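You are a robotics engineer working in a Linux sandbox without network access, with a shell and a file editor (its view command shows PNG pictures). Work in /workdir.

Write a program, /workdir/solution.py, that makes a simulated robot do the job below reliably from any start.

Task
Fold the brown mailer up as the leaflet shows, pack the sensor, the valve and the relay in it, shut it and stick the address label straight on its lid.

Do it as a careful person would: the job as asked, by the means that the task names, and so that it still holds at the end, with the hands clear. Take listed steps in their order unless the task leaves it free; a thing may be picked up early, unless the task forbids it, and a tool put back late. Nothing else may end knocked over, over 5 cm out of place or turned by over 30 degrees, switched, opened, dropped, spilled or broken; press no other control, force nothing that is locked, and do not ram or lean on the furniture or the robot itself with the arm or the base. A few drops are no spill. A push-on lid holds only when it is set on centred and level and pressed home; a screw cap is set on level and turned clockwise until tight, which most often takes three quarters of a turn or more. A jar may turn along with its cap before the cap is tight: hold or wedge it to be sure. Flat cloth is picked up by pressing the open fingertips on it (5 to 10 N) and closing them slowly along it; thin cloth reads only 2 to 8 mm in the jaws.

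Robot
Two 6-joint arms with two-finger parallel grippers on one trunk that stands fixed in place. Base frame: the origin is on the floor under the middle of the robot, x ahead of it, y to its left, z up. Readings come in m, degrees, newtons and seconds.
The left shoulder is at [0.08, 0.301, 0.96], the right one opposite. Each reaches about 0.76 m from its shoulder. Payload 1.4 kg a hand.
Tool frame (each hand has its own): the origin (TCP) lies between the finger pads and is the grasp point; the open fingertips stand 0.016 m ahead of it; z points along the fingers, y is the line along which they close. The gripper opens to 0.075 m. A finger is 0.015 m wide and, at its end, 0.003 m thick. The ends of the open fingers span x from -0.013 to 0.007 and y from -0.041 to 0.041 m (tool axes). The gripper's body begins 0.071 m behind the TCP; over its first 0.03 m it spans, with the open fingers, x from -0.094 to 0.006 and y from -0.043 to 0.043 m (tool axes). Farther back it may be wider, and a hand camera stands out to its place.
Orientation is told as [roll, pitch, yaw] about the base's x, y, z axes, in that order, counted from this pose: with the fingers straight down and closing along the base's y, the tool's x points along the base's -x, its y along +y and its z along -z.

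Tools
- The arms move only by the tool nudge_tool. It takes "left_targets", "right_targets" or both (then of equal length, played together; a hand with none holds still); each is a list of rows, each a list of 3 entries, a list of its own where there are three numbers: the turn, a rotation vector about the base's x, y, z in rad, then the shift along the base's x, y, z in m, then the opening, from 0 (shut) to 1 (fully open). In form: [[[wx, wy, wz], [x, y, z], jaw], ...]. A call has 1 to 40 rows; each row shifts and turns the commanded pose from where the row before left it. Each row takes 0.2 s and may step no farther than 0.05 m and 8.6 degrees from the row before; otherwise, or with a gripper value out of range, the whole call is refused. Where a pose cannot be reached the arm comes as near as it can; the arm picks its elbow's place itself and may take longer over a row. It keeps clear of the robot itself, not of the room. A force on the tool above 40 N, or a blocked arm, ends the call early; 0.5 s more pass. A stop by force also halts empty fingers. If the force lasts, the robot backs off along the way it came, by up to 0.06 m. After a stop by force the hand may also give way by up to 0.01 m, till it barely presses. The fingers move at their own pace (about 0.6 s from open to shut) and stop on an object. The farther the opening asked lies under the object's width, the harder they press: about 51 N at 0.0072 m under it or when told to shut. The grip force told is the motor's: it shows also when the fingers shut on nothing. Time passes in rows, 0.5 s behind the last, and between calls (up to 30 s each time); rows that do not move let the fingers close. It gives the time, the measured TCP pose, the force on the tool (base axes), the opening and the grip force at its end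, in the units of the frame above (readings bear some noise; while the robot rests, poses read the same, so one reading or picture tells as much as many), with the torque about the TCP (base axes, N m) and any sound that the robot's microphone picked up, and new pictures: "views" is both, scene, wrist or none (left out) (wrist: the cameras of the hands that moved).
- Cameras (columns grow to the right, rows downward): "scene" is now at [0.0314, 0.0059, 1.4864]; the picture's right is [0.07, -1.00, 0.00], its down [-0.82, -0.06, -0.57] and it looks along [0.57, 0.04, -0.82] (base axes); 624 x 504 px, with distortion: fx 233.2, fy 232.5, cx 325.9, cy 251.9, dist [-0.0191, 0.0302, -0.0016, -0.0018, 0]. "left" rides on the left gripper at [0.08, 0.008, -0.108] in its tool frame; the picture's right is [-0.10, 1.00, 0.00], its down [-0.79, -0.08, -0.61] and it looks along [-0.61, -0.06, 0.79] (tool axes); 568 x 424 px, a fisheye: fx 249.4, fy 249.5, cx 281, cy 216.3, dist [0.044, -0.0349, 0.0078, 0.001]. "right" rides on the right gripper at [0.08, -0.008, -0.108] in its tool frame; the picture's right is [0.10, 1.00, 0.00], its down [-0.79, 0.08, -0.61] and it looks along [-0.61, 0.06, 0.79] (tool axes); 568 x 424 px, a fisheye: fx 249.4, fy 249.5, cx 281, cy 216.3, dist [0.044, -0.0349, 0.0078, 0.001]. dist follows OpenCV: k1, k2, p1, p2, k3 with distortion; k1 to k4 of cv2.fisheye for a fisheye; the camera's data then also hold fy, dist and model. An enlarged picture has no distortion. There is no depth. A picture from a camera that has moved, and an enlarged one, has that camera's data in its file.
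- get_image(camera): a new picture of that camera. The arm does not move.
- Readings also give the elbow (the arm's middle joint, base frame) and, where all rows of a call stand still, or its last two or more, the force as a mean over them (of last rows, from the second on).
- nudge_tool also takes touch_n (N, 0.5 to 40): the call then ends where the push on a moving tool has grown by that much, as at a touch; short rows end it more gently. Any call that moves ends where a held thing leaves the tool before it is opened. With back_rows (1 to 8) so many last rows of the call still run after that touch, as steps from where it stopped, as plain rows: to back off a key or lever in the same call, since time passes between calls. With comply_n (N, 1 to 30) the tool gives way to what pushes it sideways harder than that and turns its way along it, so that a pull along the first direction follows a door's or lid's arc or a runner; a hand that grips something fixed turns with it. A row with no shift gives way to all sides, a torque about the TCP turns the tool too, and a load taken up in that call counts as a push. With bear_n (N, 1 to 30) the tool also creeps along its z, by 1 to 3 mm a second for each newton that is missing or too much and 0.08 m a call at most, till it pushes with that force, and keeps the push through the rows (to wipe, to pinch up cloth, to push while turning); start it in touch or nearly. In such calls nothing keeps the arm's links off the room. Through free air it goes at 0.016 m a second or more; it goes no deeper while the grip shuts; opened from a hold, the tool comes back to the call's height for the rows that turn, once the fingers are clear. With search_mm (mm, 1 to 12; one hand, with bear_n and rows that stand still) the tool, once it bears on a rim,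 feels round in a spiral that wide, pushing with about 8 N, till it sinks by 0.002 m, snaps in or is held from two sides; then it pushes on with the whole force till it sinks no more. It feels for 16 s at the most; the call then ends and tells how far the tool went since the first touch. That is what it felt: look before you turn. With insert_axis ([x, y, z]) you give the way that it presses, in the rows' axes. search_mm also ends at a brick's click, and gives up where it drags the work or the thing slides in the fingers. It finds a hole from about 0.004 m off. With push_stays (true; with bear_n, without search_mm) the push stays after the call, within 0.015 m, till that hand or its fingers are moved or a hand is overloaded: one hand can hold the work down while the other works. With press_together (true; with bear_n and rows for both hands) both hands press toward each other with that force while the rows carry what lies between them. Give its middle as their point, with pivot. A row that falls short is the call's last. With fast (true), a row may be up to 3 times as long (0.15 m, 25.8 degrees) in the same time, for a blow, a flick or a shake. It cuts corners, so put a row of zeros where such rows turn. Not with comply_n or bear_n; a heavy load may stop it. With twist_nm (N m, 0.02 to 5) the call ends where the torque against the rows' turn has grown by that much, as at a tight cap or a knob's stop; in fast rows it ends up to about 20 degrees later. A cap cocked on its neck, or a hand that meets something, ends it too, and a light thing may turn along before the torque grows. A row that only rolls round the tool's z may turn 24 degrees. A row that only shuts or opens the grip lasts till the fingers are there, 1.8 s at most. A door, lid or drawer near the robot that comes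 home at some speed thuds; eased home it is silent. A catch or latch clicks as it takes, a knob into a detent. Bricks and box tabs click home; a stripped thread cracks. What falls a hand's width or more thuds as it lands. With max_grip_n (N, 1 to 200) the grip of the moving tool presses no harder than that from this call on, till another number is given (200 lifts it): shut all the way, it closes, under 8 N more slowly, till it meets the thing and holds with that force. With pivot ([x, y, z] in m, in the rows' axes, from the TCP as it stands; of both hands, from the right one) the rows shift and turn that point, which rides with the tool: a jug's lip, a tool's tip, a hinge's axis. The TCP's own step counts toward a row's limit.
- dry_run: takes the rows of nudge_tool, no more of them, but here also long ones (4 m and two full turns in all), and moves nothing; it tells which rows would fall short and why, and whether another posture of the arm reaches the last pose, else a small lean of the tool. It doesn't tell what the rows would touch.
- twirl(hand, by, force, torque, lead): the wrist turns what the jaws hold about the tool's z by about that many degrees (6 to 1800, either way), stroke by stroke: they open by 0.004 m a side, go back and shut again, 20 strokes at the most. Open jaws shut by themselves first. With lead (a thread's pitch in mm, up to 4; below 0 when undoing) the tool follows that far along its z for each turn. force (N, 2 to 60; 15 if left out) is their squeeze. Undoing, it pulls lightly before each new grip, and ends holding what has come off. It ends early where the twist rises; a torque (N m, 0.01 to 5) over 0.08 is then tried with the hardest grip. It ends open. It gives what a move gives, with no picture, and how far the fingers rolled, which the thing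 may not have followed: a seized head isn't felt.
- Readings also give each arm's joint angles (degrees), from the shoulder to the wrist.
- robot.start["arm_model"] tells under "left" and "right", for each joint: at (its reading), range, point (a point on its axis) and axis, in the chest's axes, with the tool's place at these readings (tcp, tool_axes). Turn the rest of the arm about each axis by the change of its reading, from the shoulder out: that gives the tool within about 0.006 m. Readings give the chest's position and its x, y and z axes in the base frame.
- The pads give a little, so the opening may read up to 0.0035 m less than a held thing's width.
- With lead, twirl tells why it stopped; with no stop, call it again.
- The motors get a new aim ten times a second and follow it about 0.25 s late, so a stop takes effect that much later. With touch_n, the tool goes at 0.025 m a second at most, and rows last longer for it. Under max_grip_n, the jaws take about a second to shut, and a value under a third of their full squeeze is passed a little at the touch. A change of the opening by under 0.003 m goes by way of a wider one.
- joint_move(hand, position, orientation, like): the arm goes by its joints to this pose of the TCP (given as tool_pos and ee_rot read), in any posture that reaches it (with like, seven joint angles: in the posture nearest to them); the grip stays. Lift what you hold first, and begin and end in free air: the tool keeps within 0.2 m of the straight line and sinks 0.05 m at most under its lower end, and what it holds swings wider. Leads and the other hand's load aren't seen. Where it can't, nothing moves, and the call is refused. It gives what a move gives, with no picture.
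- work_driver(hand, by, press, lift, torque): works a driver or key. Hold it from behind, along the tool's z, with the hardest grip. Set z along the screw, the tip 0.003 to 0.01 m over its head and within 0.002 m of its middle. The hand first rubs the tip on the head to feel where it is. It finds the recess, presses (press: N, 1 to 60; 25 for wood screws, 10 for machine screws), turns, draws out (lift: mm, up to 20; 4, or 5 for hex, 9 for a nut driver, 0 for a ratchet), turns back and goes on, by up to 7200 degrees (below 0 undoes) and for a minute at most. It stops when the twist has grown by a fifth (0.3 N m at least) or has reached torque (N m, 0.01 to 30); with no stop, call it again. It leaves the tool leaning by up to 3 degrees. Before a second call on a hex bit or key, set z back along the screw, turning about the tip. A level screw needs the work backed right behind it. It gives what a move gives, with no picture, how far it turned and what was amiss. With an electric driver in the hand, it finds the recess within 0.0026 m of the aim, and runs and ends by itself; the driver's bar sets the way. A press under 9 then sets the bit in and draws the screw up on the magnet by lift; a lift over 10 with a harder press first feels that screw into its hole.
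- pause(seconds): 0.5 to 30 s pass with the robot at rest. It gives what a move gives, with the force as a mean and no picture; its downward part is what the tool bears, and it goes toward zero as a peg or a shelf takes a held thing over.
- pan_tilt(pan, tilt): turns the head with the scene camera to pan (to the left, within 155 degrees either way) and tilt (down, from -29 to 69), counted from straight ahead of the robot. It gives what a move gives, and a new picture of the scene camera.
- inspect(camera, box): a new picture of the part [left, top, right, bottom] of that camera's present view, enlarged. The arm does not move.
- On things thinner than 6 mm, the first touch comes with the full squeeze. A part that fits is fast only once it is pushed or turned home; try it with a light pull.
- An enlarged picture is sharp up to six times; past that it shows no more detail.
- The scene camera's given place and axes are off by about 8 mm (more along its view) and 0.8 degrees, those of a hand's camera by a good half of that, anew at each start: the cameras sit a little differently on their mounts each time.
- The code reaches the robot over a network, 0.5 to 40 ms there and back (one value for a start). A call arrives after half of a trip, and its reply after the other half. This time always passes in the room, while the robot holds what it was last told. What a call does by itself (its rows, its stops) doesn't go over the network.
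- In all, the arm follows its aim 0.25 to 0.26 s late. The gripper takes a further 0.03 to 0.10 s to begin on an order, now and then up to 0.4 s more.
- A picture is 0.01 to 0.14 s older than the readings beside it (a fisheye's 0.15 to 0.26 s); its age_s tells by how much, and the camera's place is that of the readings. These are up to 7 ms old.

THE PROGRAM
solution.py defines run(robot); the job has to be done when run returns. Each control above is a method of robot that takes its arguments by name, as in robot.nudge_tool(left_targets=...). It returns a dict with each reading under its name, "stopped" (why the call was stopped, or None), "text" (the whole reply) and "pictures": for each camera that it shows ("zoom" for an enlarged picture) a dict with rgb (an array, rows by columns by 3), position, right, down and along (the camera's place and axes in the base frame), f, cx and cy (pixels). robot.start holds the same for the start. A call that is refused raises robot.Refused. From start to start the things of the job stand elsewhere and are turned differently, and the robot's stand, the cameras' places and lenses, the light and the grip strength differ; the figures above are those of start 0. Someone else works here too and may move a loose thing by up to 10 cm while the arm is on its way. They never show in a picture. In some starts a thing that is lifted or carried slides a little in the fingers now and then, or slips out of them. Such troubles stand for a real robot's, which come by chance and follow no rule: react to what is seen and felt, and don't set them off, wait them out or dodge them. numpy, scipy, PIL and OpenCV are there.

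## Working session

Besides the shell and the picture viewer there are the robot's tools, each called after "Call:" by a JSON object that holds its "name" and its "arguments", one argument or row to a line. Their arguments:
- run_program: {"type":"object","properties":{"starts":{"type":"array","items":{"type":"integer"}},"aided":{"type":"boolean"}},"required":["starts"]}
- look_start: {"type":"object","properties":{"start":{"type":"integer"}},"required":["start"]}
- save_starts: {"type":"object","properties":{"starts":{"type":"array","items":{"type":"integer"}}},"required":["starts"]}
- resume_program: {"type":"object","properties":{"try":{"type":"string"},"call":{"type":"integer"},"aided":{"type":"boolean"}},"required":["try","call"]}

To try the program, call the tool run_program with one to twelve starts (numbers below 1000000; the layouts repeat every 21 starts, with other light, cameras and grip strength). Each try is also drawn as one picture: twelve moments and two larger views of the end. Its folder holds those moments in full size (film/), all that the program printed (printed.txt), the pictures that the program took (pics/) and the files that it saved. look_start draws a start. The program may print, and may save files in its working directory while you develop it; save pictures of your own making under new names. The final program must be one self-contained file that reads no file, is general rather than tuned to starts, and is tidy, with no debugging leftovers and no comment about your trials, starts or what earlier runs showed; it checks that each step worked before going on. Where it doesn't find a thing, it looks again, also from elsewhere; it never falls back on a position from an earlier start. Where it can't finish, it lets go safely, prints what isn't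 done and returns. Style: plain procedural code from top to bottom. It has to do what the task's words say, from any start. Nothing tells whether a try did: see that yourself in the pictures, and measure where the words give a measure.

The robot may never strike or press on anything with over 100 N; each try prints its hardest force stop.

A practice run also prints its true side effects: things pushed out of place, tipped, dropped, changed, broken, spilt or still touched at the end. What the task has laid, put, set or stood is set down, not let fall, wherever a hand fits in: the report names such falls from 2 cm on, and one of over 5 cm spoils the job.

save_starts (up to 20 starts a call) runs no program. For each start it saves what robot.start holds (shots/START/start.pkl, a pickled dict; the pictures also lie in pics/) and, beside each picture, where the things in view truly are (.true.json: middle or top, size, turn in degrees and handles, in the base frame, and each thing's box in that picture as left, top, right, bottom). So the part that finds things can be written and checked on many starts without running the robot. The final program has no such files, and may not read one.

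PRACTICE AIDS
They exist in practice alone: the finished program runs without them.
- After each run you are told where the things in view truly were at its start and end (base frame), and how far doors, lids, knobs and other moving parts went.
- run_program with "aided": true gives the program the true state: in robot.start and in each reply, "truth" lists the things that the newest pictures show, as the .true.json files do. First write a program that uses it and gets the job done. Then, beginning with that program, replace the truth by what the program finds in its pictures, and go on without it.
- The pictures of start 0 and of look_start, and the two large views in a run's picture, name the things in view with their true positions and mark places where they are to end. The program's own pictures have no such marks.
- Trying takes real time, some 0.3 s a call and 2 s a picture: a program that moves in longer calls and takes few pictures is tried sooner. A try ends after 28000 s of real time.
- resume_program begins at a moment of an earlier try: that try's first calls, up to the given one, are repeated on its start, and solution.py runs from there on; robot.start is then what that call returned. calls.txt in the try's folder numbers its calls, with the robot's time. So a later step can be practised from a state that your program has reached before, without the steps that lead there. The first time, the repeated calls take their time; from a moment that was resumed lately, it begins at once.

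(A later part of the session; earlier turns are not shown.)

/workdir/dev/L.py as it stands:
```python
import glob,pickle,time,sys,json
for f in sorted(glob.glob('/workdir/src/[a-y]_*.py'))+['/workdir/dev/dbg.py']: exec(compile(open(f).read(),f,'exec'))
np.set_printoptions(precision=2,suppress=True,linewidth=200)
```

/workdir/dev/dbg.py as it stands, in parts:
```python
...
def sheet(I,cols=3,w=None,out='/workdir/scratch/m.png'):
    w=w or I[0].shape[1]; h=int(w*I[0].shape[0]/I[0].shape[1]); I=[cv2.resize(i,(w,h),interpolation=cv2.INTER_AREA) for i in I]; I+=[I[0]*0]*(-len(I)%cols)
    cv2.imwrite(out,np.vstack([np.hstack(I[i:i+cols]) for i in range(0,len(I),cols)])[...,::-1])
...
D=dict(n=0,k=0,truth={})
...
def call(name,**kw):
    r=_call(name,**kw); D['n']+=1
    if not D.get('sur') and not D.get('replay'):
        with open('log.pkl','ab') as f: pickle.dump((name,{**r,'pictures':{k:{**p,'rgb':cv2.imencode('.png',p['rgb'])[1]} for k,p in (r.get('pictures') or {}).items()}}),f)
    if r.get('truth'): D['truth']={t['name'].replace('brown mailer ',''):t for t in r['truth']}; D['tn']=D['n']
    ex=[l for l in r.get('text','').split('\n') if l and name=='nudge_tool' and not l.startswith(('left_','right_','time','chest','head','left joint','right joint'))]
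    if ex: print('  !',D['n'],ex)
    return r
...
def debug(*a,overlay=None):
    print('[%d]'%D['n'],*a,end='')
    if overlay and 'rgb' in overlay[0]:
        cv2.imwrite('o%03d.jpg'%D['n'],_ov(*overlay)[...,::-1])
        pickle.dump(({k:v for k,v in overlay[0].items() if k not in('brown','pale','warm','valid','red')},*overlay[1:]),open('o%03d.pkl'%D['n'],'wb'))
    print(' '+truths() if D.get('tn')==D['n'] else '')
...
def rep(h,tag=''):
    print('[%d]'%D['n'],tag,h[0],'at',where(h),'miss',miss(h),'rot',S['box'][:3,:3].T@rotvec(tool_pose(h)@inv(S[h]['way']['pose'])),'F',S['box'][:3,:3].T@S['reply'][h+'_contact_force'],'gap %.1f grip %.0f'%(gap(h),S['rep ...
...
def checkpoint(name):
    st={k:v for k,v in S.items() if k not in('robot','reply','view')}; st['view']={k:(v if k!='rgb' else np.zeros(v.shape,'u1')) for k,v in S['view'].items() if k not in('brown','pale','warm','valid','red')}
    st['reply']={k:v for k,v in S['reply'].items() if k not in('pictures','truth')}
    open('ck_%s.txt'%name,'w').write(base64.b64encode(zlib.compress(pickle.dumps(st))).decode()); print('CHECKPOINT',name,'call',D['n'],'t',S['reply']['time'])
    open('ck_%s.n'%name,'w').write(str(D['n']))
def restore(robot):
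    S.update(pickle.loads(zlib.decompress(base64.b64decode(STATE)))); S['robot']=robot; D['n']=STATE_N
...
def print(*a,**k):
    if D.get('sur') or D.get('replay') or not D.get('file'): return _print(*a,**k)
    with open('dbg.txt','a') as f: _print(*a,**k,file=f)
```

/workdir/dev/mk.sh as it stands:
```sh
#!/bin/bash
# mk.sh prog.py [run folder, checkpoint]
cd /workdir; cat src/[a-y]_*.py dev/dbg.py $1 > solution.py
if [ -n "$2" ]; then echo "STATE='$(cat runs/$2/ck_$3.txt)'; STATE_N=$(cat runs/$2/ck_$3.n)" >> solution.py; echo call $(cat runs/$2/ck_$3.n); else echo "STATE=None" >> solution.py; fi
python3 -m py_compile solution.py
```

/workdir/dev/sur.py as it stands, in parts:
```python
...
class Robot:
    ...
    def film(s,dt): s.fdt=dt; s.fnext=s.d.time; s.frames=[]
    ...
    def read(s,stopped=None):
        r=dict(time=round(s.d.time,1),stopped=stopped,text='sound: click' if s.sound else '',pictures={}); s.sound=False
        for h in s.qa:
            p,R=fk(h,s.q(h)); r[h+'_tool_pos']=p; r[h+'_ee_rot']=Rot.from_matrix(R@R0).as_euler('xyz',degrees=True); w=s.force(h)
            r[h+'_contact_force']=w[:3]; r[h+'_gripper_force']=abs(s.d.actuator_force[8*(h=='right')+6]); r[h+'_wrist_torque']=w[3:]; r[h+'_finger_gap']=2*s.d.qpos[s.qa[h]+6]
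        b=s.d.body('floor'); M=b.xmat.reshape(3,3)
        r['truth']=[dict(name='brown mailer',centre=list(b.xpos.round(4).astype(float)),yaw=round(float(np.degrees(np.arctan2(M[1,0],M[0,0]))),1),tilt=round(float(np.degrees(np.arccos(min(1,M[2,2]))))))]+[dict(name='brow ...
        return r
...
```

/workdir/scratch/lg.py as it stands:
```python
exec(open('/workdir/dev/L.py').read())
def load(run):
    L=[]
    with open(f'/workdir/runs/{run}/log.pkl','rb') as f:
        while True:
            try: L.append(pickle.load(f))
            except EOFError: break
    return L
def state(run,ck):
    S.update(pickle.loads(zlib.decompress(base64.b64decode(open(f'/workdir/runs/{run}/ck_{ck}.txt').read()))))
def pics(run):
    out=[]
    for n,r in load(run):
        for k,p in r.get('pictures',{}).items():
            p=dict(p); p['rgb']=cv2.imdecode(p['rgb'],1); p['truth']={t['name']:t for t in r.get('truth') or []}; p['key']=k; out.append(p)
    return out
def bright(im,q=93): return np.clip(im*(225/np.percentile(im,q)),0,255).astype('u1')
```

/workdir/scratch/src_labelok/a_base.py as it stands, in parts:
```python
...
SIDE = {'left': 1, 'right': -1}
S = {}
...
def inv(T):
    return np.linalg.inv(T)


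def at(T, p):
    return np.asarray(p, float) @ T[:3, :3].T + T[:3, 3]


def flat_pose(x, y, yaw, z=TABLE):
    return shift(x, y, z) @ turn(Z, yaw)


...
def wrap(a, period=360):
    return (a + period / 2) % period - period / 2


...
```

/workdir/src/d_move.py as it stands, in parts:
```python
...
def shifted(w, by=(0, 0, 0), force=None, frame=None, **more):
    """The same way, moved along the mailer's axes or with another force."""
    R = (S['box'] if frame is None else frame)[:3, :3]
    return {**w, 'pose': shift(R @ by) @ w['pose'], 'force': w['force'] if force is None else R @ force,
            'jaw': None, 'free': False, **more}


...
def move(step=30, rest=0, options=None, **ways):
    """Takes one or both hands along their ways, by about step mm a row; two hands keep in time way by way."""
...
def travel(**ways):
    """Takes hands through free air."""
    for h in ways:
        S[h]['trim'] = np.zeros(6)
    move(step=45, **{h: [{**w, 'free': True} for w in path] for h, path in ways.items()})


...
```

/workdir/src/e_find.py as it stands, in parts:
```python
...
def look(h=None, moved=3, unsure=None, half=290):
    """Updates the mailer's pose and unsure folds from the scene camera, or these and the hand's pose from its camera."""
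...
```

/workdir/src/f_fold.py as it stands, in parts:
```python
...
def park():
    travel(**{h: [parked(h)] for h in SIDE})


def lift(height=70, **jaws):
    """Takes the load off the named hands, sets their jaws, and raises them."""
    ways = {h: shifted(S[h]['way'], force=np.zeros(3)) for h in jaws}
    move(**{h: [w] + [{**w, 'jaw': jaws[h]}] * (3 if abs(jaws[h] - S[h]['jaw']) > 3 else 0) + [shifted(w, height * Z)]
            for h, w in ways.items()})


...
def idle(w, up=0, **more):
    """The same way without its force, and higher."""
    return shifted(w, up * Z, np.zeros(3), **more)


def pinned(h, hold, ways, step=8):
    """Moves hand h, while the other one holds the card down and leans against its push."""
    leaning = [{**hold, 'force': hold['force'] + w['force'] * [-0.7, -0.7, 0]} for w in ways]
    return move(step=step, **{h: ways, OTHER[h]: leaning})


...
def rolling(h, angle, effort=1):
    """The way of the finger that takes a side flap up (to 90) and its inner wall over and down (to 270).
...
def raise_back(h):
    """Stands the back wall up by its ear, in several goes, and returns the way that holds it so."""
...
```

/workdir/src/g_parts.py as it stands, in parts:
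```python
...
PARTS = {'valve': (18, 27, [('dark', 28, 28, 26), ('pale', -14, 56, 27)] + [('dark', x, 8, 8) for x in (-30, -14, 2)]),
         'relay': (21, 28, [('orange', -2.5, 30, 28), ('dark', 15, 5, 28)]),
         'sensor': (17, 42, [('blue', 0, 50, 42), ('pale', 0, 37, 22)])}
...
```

```bash
cd /workdir; cat > dev/e33.py <<'E'
def run(robot):
    restore(robot); D['file']=True
    h='left'; hold=raise_back('right')
    beside = shifted(rolling(h, 28, 0), -25 * SIDE[h] * X, jaw=0)
    travel(**{h: [shifted(beside, [-20 * SIDE[h], 0, 90], jaw=0), beside]})
    pinned(h, hold, [rolling(h, 28, 0)] + [rolling(h, a, np.clip((a - 40) / 45, 0.1, 1)) for a in range(36, 91, 9)], 12)
    pinned(h, hold, [rolling(h, a) for a in range(105, 181, 15)], 10)
    pinned(h, hold, [rolling(h, a) for a in range(195, 241, 15)], 8)
    pinned(h, hold, [rolling(h, a) for a in (250, 260, 270)], 6)
    checkpoint('270'); w=rolling(h,270)
    def st(t): rep(h,t); debug('')
    st('270')
    move(rest=3,**{h:[shifted(w,force=-4*Z,jaw=0)]}); st('sq')
    for g in (25,15,10):
        move(rest=2,options=dict(max_grip_n=g),**{h:[shifted(w,force=-4*Z,jaw=0)]}); st('g%d'%g)
    for f in (10,15,20):
        move(rest=1,**{h:[shifted(w,force=-f*Z,jaw=0)]}); st('f%d'%f)
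    move(rest=2,**{h:[idle(w,jaw=0)]}); st('idle')
    move(rest=2,**{h:[idle(w,jaw=22)]}); st('open')
    move(rest=8,options=dict(max_grip_n=2),**{h:[idle(w,jaw=0)]}); st('probe')
    move(rest=2,options=dict(max_grip_n=200),**{h:[idle(w,jaw=30)]}); st('open')
    lift(90, left=36); lift(90,right=36); park(); look(moved=10); 
    print('shortfall test')
    for h in SIDE: print(h,S['reply'][h+'_tool_pos'])
    row=lambda y:[[0,0,0],[0,y,0],1]
    r=call('nudge_tool',left_targets=[row(-0.04)]*10,right_targets=[row(0.04)]*10)
    for h in SIDE: print(h,S['reply'][h+'_tool_pos'])
    r=call('nudge_tool',left_targets=[row(0.04)]*5,right_targets=[row(-0.04)]*5)
    for h in SIDE: print(h,S['reply'][h+'_tool_pos'])
    row=lambda x:[[0,0,0],[x,0,0],1]
    r=call('nudge_tool',left_targets=[row(0.045)]*12); print(S['reply']['left_tool_pos'])
    r=call('nudge_tool',left_targets=[row(-0.04)]*5); print(S['reply']['left_tool_pos'])
E
dev/mk.sh dev/e33.py 058_start8 first_flap
```

```text
call 171
```

Call:
{"name": "resume_program", "arguments": {
  "try": "058_start8",
  "call": 171,
  "aided": true
}}

```text
start 8: the program ran to its end; ended at 418 s after 48 calls; force stops 0; side effects: none; picture: runs/059_start8/film.png
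truly, at the start (base frame, m): brown mailer middle [0.453, -0.067, 0.741], turned -68.0 degrees; sensor middle [0.482, 0.248, 0.748], turned 136.0 degrees; brown mailer inside top [0.457, -0.065, 0.743], turned -68.0 degrees; valve middle [0.578, 0.277, 0.749], turned -152.0 degrees; relay middle [0.592, 0.194, 0.75], turned 34.0 degrees; address label middle [0.413, -0.461, 0.815], turned -59.0 degrees; brown mailer front wall middle [0.369, -0.101, 0.741], turned to 0.0 degrees (shut 90.0, open 0.0); brown mailer left front ear middle [0.326, 0.007, 0.741], turned to -0.0 degrees (shut 90.0, open 0.0); brown mailer right front ear middle [0.414, -0.208, 0.741], turned to -0.0 degrees (shut 90.0, open 0.0); brown mailer left outer wall middle [0.406, 0.05, 0.741], turned to -0.0 degrees (shut 90.0, open 0.0); brown mailer right outer wall middle [0.501, -0.183, 0.741], turned to -0.0 degrees (shut 90.0, open 0.0); brown mailer left wall top middle [0.392, 0.083, 0.741], turned to 0.0 degrees (shut 90.0, open 0.0); brown mailer right wall top middle [0.514, -0.217, 0.741], turned to 0.0 degrees (shut 90.0, open 0.0); brown mailer left inner wall middle [0.379, 0.116, 0.741], turned to 0.0 degrees (shut 90.0, open 0.0); brown mailer back wall middle [0.538, -0.032, 0.741], turned to -0.0 degrees (shut 90.0, open 0.0); brown mailer right inner wall middle [0.528, -0.249, 0.741], turned to 0.0 degrees (shut 90.0, open 0.0)
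truly, at the end (base frame, m): brown mailer middle [0.392, 0.004, 0.742], turned -88.0 degrees; sensor middle [0.41, 0.348, 0.748], turned -178.0 degrees; brown mailer inside top [0.396, 0.004, 0.743], turned -88.0 degrees; valve middle [0.578, 0.277, 0.749], turned -152.0 degrees; relay middle [0.523, 0.347, 0.75], turned 1.0 degrees; address label middle [0.413, -0.461, 0.815], turned -59.0 degrees; brown mailer left wall top middle [0.388, 0.138, 0.795], turned to 52.8 degrees (shut 90.0, open 0.0); brown mailer left inner wall middle [0.389, 0.109, 0.815], turned to 46.1 degrees (shut 90.0, open 0.0); brown mailer right inner wall middle [0.398, -0.193, 0.742], turned to -0.0 degrees (shut 90.0, open 0.0); brown mailer right wall top middle [0.397, -0.158, 0.742], turned to -0.0 degrees (shut 90.0, open 0.0); brown mailer right front ear middle [0.36, -0.086, 0.774], turned to 91.5 degrees (shut 90.0, open 0.0); brown mailer left front ear middle [0.354, 0.093, 0.774], turned to 89.0 degrees (shut 90.0, open 0.0); brown mailer left outer wall middle [0.389, 0.118, 0.767], turned to 50.7 degrees (shut 90.0, open 0.0); brown mailer right outer wall middle [0.396, -0.122, 0.742], turned to 0.3 degrees (shut 90.0, open 0.0); label feeder middle [0.445, -0.442, 0.777], turned -59.0 degrees; brown mailer right back ear middle [0.46, -0.084, 0.782], turned to 90.1 degrees (shut 90.0, open 0.0)
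truly, parts that move: brown mailer front wall turns from 90 (shut) to 0 (open) degrees: 0 at the start, -0.1 to 161.6 on the way, 86.2 at the end; brown mailer left front ear turns from 90 (shut) to 0 (open) degrees: -0 at the start, -76.8 to 172 on the way, 89 at the end; brown mailer right front ear turns from 90 (shut) to 0 (open) degrees: -0 at the start, -76.8 to 172 on the way, 91.5 at the end; brown mailer left outer wall turns from 90 (shut) to 0 (open) degrees: -0 at the start, -0 to 90.4 on the way, 50.7 at the end; brown mailer right outer wall turns from 90 (shut) to 0 (open) degrees: -0 at the start, -0 to 1.6 on the way, 0.3 at the end; brown mailer left wall top turns from 90 (shut) to 0 (open) degrees: 0 at the start, 0 to 98.1 on the way, 52.8 at the end; brown mailer right wall top turns from 90 (shut) to 0 (open) degrees: 0 at the start, 0 to 0 on the way, -0 at the end; brown mailer left inner wall turns from 90 (shut) to 0 (open) degrees: 0 at the start, 0 to 79.6 on the way, 46.1 at the end
```

```bash
cd /workdir; awk '/CHECKPOINT 270/,0' runs/059_start8/dbg.txt | sed -E 's/[LR](front|back)ear=[0-9]+ //g' | cut -c1-330
```

```text
CHECKPOINT 270 call 200 t 384.5
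[200] 270 l at [-79.4  20.1  28.3] miss [ 4.6 -1.9  5.3] rot [-0.9 -2.1  0.3] F [-3.5 -4.5 11.1] gap 20.7 grip 51
[200]  | Linner=75 Louter=90 Lwalltop=88 box[-1.  1.  1.] y0 t0
[201] sq l at [-80.4  19.5  27.9] miss [ 3.6 -2.5  4.9] rot [-0.8 -2.1  0.2] F [-2.3 -4.1 12.4] gap 19.7 grip 45
[201]  | Linner=79 Louter=90 Lwalltop=86 box[-1.  1.  1.] y0 t0
[202] g25 l at [-80.5  19.6  27.9] miss [ 3.5 -2.4  4.9] rot [-0.8 -2.1  0.2] F [-2.3 -3.  11.4] gap 19.6 grip 24
[202]  | Linner=79 Louter=90 Lwalltop=86 box[-1.  1.  1.] y0 t0
[203] g15 l at [-80.4  19.5  27.9] miss [ 3.6 -2.5  4.9] rot [-0.8 -2.1  0.2] F [-2.6 -4.5 10.4] gap 19.6 grip 18
[203]  | Linner=80 Louter=90 Lwalltop=86 box[-1.  1.  1.] y0 t0
[204] g10 l at [-80.4  19.5  27.9] miss [ 3.6 -2.5  4.9] rot [-0.8 -2.1  0.2] F [-0.2 -3.8  9.8] gap 19.9 grip 12
[204]  | Linner=79 Louter=90 Lwalltop=86 box[-1.  1.  1.] y0 t0
[205] f10 l at [-80.9  18.7  26.8] miss [ 3.1 -3.3  3.8] rot [-1.  -2.  -0.1] F [ 0.  -3.5 15.3] gap 19.9 grip 12
[205]  | Linner=79 Louter=90 Lwalltop=86 box[-1.  1.  1.] y0 t0
[206] f15 l at [-81.6  16.9  25.3] miss [ 2.4 -5.1  2.3] rot [-0.9 -1.8 -0.5] F [-0.7 -4.8 22. ] gap 20.0 grip 12
[206]  | Linner=79 Louter=89 Lwalltop=86 box[-1.  1.  1.] y0 t0
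[207] f20 l at [-84.   13.1  21. ] miss [-0.  -8.9 -2. ] rot [-1.6 -1.2 -0.7] F [-1.4 -1.9 22.4] gap 19.9 grip 12
[207]  | Linner=79 Louter=89 Lwalltop=86 box[-1.  1.  1.] y0 t0
[208] idle l at [-80.8  20.8  27.8] miss [ 3.2 -1.2  4.8] rot [ 0.1 -2.1 -0.2] F [-1.5 -3.   7. ] gap 19.9 grip 12
[208]  | Linner=80 Louter=89 Lwalltop=86 box[-1.  1.  1.] y0 t0
[209] open l at [-80.6  21.2  25.6] miss [ 3.4 -0.8  2.6] rot [ 0.1 -1.7 -1. ] F [ 2.  -1.1  2.3] gap 23.8 grip 1
[209]  | Linner=77 Louter=89 Lwalltop=87 box[-1.  1.  2.] y0 t0
[210] probe l at [-80.6  21.3  25.5] miss [ 3.4 -0.7  2.5] rot [ 0.1 -1.7 -1. ] F [-0.3 -1.6  3.2] gap 20.8 grip 5
[210]  | Linner=79 Louter=89 Lwalltop=86 box[-1.  1.  1.] y0 t0
[211] open l at [-80.7  21.4  25.5] miss [ 3.3 -0.6  2.5] rot [ 0.1 -1.7 -0.9] F [ 0.2 -1.4  1.9] gap 29.8 grip 1
[211]  | Linner=76 Louter=89 Lwalltop=85 box[-1.  1.  1.] y0 t0
[215] look None [ 0.8 -0.4  0.4 -0.  -0.  -0.   0.   0.  -0. ] 0.48 | Lwalltop=53 Linner=46 Louter=51 box[-2. -1.  2.] y1 t0
shortfall test
left [0.2671, 0.4048, 0.9655]
right [0.2708, -0.3965, 0.9621]
  ! 216 ['left hand out of reach, approached as far as the arm can: row 8 (row 8: the arm would meet the other arm; short by 0.005 m and 0.0 degrees)']
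left [0.2673, 0.091, 0.969]
right [0.2675, -0.0803, 0.9689]
left [0.2738, 0.2824, 0.9764]
right [0.2774, -0.2746, 0.9698]
  ! 218 ['left hand out of reach, approached as far as the arm can: row 5 (row 5: joint 4 at its end (1 is at the shoulder); short by 0.046 m and 0.0 degrees)']
[0.4494, 0.2861, 0.9748]
[0.2545, 0.2855, 0.9732]
```

```bash
cd /workdir; cat > dev/lg.sh <<'E'
#!/bin/bash
# lg.sh run from-pattern to-pattern [width] : a terse part of the debug log
awk "/$2/,/$3/" /workdir/runs/$1/dbg.txt | grep -v '^  File\|^    \|Traceback\|\] part \|^$' | sed -E 's/ +-?0\. +-?0\. +-?0\. +-?0\. +-?0\. +-?0\. / /; s/[LR](front|back)ear=(8[7-9]|9[0-5]) //g; s/[LR]outer=(89|90) //g; s/the commanded pose is now the measured one//; s/ +/ /g' | cut -c1-${4:-170}
E
chmod +x dev/lg.sh; dev/lg.sh 058_start9 'CHECKPOINT second_side' XXX | sed -E 's/[LR](walltop|inner)=[0-9]+ //g'; grep -A1 'File' runs/058_start9/dbg.txt | tail -9 | cut -c1-160; dev/lg.sh 058_start8 'CHECKPOINT second_side' 'CHECKPOINT packing' | cut -d'|' -f1
```

```text
CHECKPOINT second_side call 257 t 502.6
[263] look None [ 0.7 -2.4 0.1 0.5] 0.73 | box[ -4. -10. 1.] y1 t0
[264] carry sensor left 35 -93 | box[-5. -8. 1.] y1 t0
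[267] seen None | front=91 box[-5. -8. 1.] y1 t0
[269] grip l at [-341.4 -57.2 10.8] miss [-1. -0.1 -0.7] rot [ 0.2 0.5 -0.5] F [-2.5 1.1 5.7] gap 41.1 grip 50
[276] down l at [-0.7 2.8 18.2] miss [-0.7 1.8 3.7] rot [ 0.4 -0.3 0.4] F [ 0.6 -0.4 4.7] gap 41.1 grip 50
[281] look None [ 1.2 0.6 0.1 -0.1] 0.72 | box[-3. -8. 1.] y1 t0
[282] carry valve left 35 0 | box[-4. -8. 1.] y1 t0
[285] seen (array([1.4, 0.5]), np.float64(2.9999999999970015)) | back=84 lid=-1 box[-4. -8. 1.] y1 t0
[287] grip l at [-342.8 103.9 11.6] miss [-2.2 -3.2 0.1] rot [-0.8 0.2 0.4] F [-0.1 -0.4 4.7] gap 26.4 grip 50
[293] down l at [-41.2 10.1 29.7] miss [ 6.8 9.1 12.4] rot [ 1.4 -1.8 -0.1] F [-4.3 -3.4 7.2] gap 26.3 grip 50
[298] look None [-4.2 -1.7 -0.1 1.1] 0.22 | box[-19. -15. 1.] y-5 t0
 ! 304 ['stops so far: 1, the hardest at 46 N', 'stopped in row 14 (left hand): the force on the tool passed its limit at 46 N (the readings are from after the stop); ']
<run_path>.Failed: a move ended short: stopped in row 14 (left hand): the force on the tool passed its limit at 46 N (the readings are from after the stop); 
    travel(left=[pressing(-60, 80, 0), pressing(0, 20, 0)])
--
  File "solution.py", line 571, in travel
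    move(step=45, **{h: [{**w, 'free': True} for w in path] for h, path in ways.items()})
--
  File "solution.py", line 514, in move
    return play(goals + goals[-1:] * rest, options or {})
  File "solution.py", line 540, in play
    raise Failed('a move ended short: ' + (reply['stopped'] or re.search('out of reach.*', reply['text'])[0]))
CHECKPOINT second_side call 252 t 485.2
[258] look None [ 0.3 3.3 0.4 -0.2] 0.23 
[259] carry sensor left 35 0 
[262] seen (array([-5.9, -2.2]), np.float64(-1.8002310753217898e-10)) 
[264] grip l at [-342.1 -9.6 8.5] miss [ 0.4 -4.6 -3. ] rot [-1.2 -0.3 0.1] F [-0.2 -2.1 6. ] gap 41.8 grip 58
[271] down l at [ 0.9 0.9 15.1] miss [ 0.9 -0.1 0.6] rot [-0. 0.2 -0.2] F [-0.6 -1.5 3.8] gap 41.4 grip 58
[276] look None [ 0.1 3.4 0.3 -0.3] 0.23 
[277] carry valve left 35 27 
[280] seen (array([0.9, 0.8]), np.float64(0.0)) 
[282] grip l at [-271.2 160.8 10.6] miss [-0.6 -0.8 -0.9] rot [-0.4 -0.1 -0.1] F [ 0.4 -1. 3.5] gap 26.4 grip 58
[289] down l at [-47.9 2. 17.5] miss [0.1 1. 0.2] rot [ 0.3 -0.3 -0.2] F [-1.9 -2.5 0.9] gap 26.4 grip 58
[294] look None [-0.5 2.7 -1. -0.4] 0.27 
[295] carry relay left 35 -3 
[298] seen (array([-5.5, -2.9]), np.float64(-5.999999999994003)) 
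[300] grip l at [-342.8 99.5 9.2] miss [-0.8 -1.6 -2.3] rot [-0.6 -0.1 -0.2] F [ 0.4 -0.6 2.1] gap 27.5 grip 58
[307] down l at [50.5 12.7 32.2] miss [ 2.5 11.7 14.9] rot [ 2.3 -0.4 0.3] F [-0.2 1.1 11.4] gap 27.3 grip 58
[312] look None [ 1.3 -0.7 -0.1 -0.6] 0.07 
CHECKPOINT packing call 313 t 579.7
```

```bash
cd /workdir; ls runs/058_start9/film; python3 - <<'E'
import cv2,numpy as np,glob
F=sorted(glob.glob('runs/058_start9/film/*')); im=cv2.imread('runs/058_start9/film.png'); print(im.shape)
h=im.shape[0]; cv2.imwrite('scratch/m.png',im[int(h*0.55):])
E
```

```text
00_0s.png
01_24s.png
02_53s.png
03_81s.png
04_104s.png
05_137s.png
06_183s.png
07_227s.png
08_289s.png
09_364s.png
10_479s.png
11_583s.png
(1000, 1280, 3)
```

View /workdir/scratch/m.png

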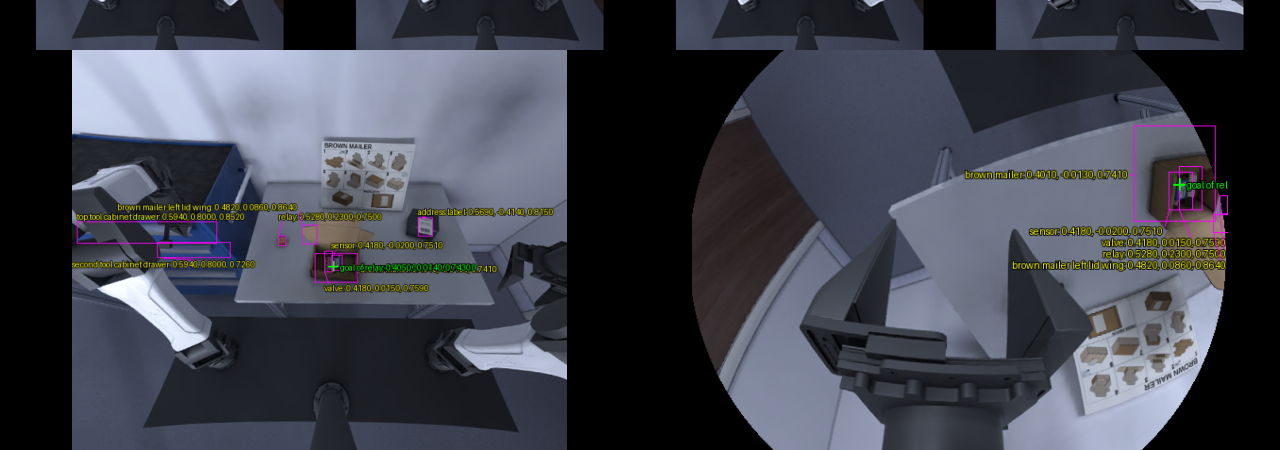

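```bash
cd /workdir; awk '/\[298\]/,0' runs/058_start9/dbg.txt | grep '\] part' | cut -d'|' -f1 | tr '\n' ';'; python3 - <<'E'
exec(open('/workdir/scratch/lg.py').read())
state('058_start9','second_side'); print(S['front'],S['edge'],{k:v[:2,3].round() for k,v in S['parts'].items()})
L=load('058_start9')
for i in list(range(274,279))+list(range(289,299)):
    r=L[i-1][1]; T={t['name']:t for t in r.get('truth') or []}
    if 'brown mailer' not in T: continue
    b=T['brown mailer']; B=flat_pose(b['centre'][0]*1000,b['centre'][1]*1000,b['yaw'])
    print(i,L[i-1][0][:5],np.round(B[:2,3]),b['yaw'],b['tilt'],[(k[0],at(inv(B),np.array(T[k]['centre'])*1000).round(),wrap(T[k]['yaw']-b['yaw']),T[k]['tilt']) for k in('sensor','valve') if k in T])
print({k:T[k]['size'] for k in PARTS if k in T})
P=[p for p in pics('058_start9') if p['key']=='zoom']; sheet([bright(p['rgb']) for p in P[-7:-3]],4,480)
E
```

```text
[299] part valve 0.31 307 58 -6 ;[299] part valve 0.4 438 -11 39 ;[299] part relay 0.2 386 -17 72 ;[299] part relay 0.24 471 22 225 ;[299] part relay 0.71 537 224 6 ;[299] part sensor 0.5 422 -23 177 ;[301] part valve 0.32 317 80 333 ;[301] part valve 0.51 786 348 87 ;[303] part sensor 0.54 421 -24 177 ;253 368 {'valve': array([521., 309.]), 'relay': array([536., 224.]), 'sensor': array([358., 309.])}
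274 nudge [408. -26.] -89.0 0 [('s', array([ 3., 11., 40.]), 89.0, 0), ('v', array([-339.,  108.,    9.]), 90.0, 0)]
275 nudge [408. -26.] -89.0 0 [('s', array([ 3., 11., 40.]), 89.0, 0), ('v', array([-339.,  108.,    9.]), 90.0, 0)]
276 nudge [408. -26.] -89.0 0 [('s', array([ 1., 10., 12.]), 89.0, 0), ('v', array([-339.,  108.,    9.]), 90.0, 0)]
277 nudge [409. -28.] -89.0 0 [('s', array([-1., 10., 11.]), 89.0, 0), ('v', array([-341.,  107.,    9.]), 90.0, 0)]
278 nudge [408. -28.] -89.0 0 [('s', array([-1., 11., 11.]), 89.0, 0), ('v', array([-341.,  108.,    9.]), 90.0, 0)]
289 nudge [408. -28.] -89.0 0 [('s', array([-1., 11., 11.]), 89.0, 0), ('v', array([-216.,  -10.,   95.]), 89.0, 1)]
290 nudge [408. -28.] -89.0 0 [('s', array([-1., 11., 11.]), 89.0, 0), ('v', array([-44.,  -2.,  91.]), 89.0, 1)]
291 nudge [406. -24.] -91.0 0 [('s', array([-0., 11., 11.]), 90.0, 0), ('v', array([-50.,   0.,  42.]), 92.0, 13)]
292 nudge [406. -24.] -91.0 0 [('s', array([-1., 11., 11.]), 89.0, 0), ('v', array([-48.,   2.,  41.]), 92.0, 14)]
293 nudge [403. -18.] -94.0 0 [('s', array([ 5., 17., 12.]), 90.0, 0), ('v', array([-33.,  17.,  26.]), 95.0, 16)]
294 nudge [401. -15.] -95.0 0 [('s', array([ 4., 19., 11.]), 92.0, 0), ('v', array([-30.,  16.,  20.]), 94.0, 44)]
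295 nudge [401. -13.] -95.0 0 [('s', array([ 5., 18., 11.]), 92.0, 0), ('v', array([-29.,  14.,  19.]), 91.0, 45)]
296 nudge [401. -13.] -95.0 0 [('s', array([ 5., 18., 11.]), 92.0, 0), ('v', array([-29.,  14.,  19.]), 91.0, 45)]
297 nudge [401. -13.] -95.0 0 [('s', array([ 5., 18., 11.]), 92.0, 0), ('v', array([-29.,  14.,  19.]), 91.0, 45)]
298 inspe [401. -13.] -95.0 0 [('s', array([ 5., 18., 11.]), 92.0, 0), ('v', array([-29.,  14.,  19.]), 91.0, 45)]
{'valve': [0.084, 0.027, 0.018], 'relay': [0.042, 0.028, 0.021], 'sensor': [0.064, 0.042, 0.017]}
```

View /workdir/scratch/m.png

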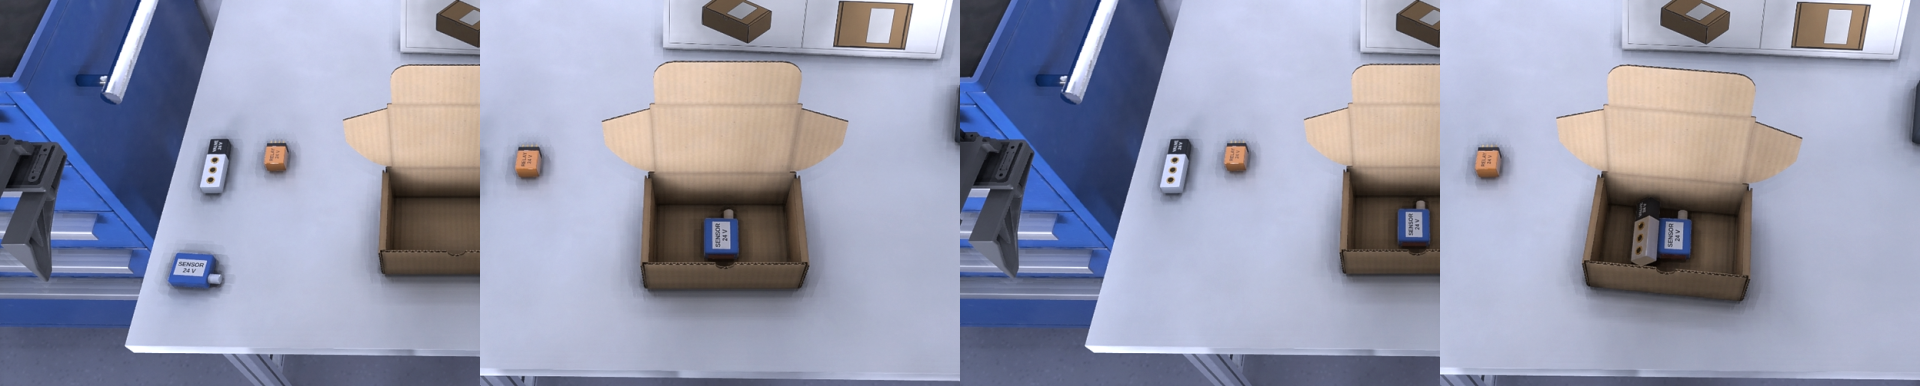

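```bash
cd /workdir; for n in 0 1 3 4 5 8 9 10; do echo -n "$n: "; grep -B3 '\] seen' runs/058_start$n/dbg.txt | cut -d'|' -f1 | grep 'seen\|part\|carry' | sed -E 's/np.float64//; s/array//; s/(\.[0-9])[0-9e-]+/\1/g; s/^\[[0-9]+\] //' | tr '\n' ';' | cut -c1-700; echo; done; python3 - <<'E'
exec(open('/workdir/scratch/lg.py').read())
I=[]
for n in (9,4,3):
    P=[p for p in pics('058_start%d'%n) if p['key'] in('left',)][4:]
    P=[p for p in P if abs(p['position'][1])>0.14][:4]; I+=[bright(p['rgb']) for p in P]
sheet(I[:8],4,400)
E
```

```text
0: 
1: 
3: part valve 0.6 603 207 33 ;part valve 0.6 602 208 36 ;part valve 0.6 601 208 36 ;seen (([2.9, 2.7]), (0.0)) ;carry relay left 10 105 ;part relay 0.7 436 274 105 ;part relay 0.7 437 274 105 ;seen (([-0.6,  2.6]), (0.0)) ;

4: carry valve left 10 -81 ;part valve 0.5 281 121 183 ;part valve 0.6 317 194 282 ;seen (([2. , 2.7]), (2.9)) ;carry relay left 30 6 ;part relay 0.7 606 132 6 ;part relay 0.7 607 131 6 ;seen (([-3.4,  9.2]), (0.0)) ;carry sensor left 10 -39 ;part sensor 0.6 365 331 321 ;part sensor 0.6 366 331 321 ;seen (([-5.4,  7.3]), (0.0)) ;

5: carry relay left 20 -48 ;part relay 0.7 504 167 129 ;part relay 0.7 503 166 129 ;seen (([3.1, 1.2]), (-2.9)) ;carry sensor left 10 -63 ;part sensor 0.6 358 166 297 ;part sensor 0.6 358 165 297 ;seen (([-2.6, -3.7]), (0.0)) ;

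8: carry relay left 20 33 ;part relay 0.7 591 189 30 ;part relay 0.7 591 189 27 ;seen (([-0.4,  0.2]), (-2.9)) ;carry sensor left 10 -48 ;part sensor 0.6 487 239 315 ;part sensor 0.6 487 240 315 ;seen (([-2. , -2.2]), (2.9)) ;carry sensor left 35 0 ;part sensor 0.5 413 343 180 ;part sensor 0.5 413 342 180 ;seen (([-5.9, -2.2]), (-1.8)) ;part valve 0.4 557 296 264 ;part valve 0.7 580 271 207 ;part valve 0.6 580 272 207 ;seen (([0.9, 0.8]), (0.0)) ;carry relay left 35 -3 ;part relay 0.6 519 342 -9 ;part relay 0.6 520 341 -6 ;seen (([-5.5, -2.9]), (-5.9)) ;

9: carry valve left 10 -102 ;part valve 0.5 509 138 333 ;part valve 0.5 512 171 177 ;seen (([63.4, 33.4]), (74.9)) ;carry valve left 10 -102 ;part valve 0.5 510 138 333 ;part valve 0.5 512 171 177 ;seen (([62.9, 36.2]), (74.9)) ;carry relay left 10 9 ;part relay 0.7 334 266 6 ;part relay 0.7 334 265 6 ;seen (([-5.4,  4.6]), (-2.9)) ;carry sensor left 20 93 ;part sensor 0.5 356 311 270 ;part sensor 0.3 390 333 273 ;seen (([-17.8, -62.3]), (-2.9)) ;carry sensor left 35 -93 ;part sensor 0.4 353 308 264 ;part sensor 0.4 353 309 264 ;seen None ;carry valve left 35 0 ;part valve 0.6 522 309 3 ;part valve 0.6 522 309 0 ;seen (([1.4, 0.5]), (2.9)) ;

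10: carry valve left 10 18 ;part valve 0.6 474 386 93 ;part valve 0.5 407 333 18 ;seen (([74.5, 34.8]), (74.9)) ;carry valve left 10 18 ;part valve 0.6 477 387 93 ;part valve 0.5 407 333 18 ;seen (([77.2, 34.2]), (74.9)) ;
```

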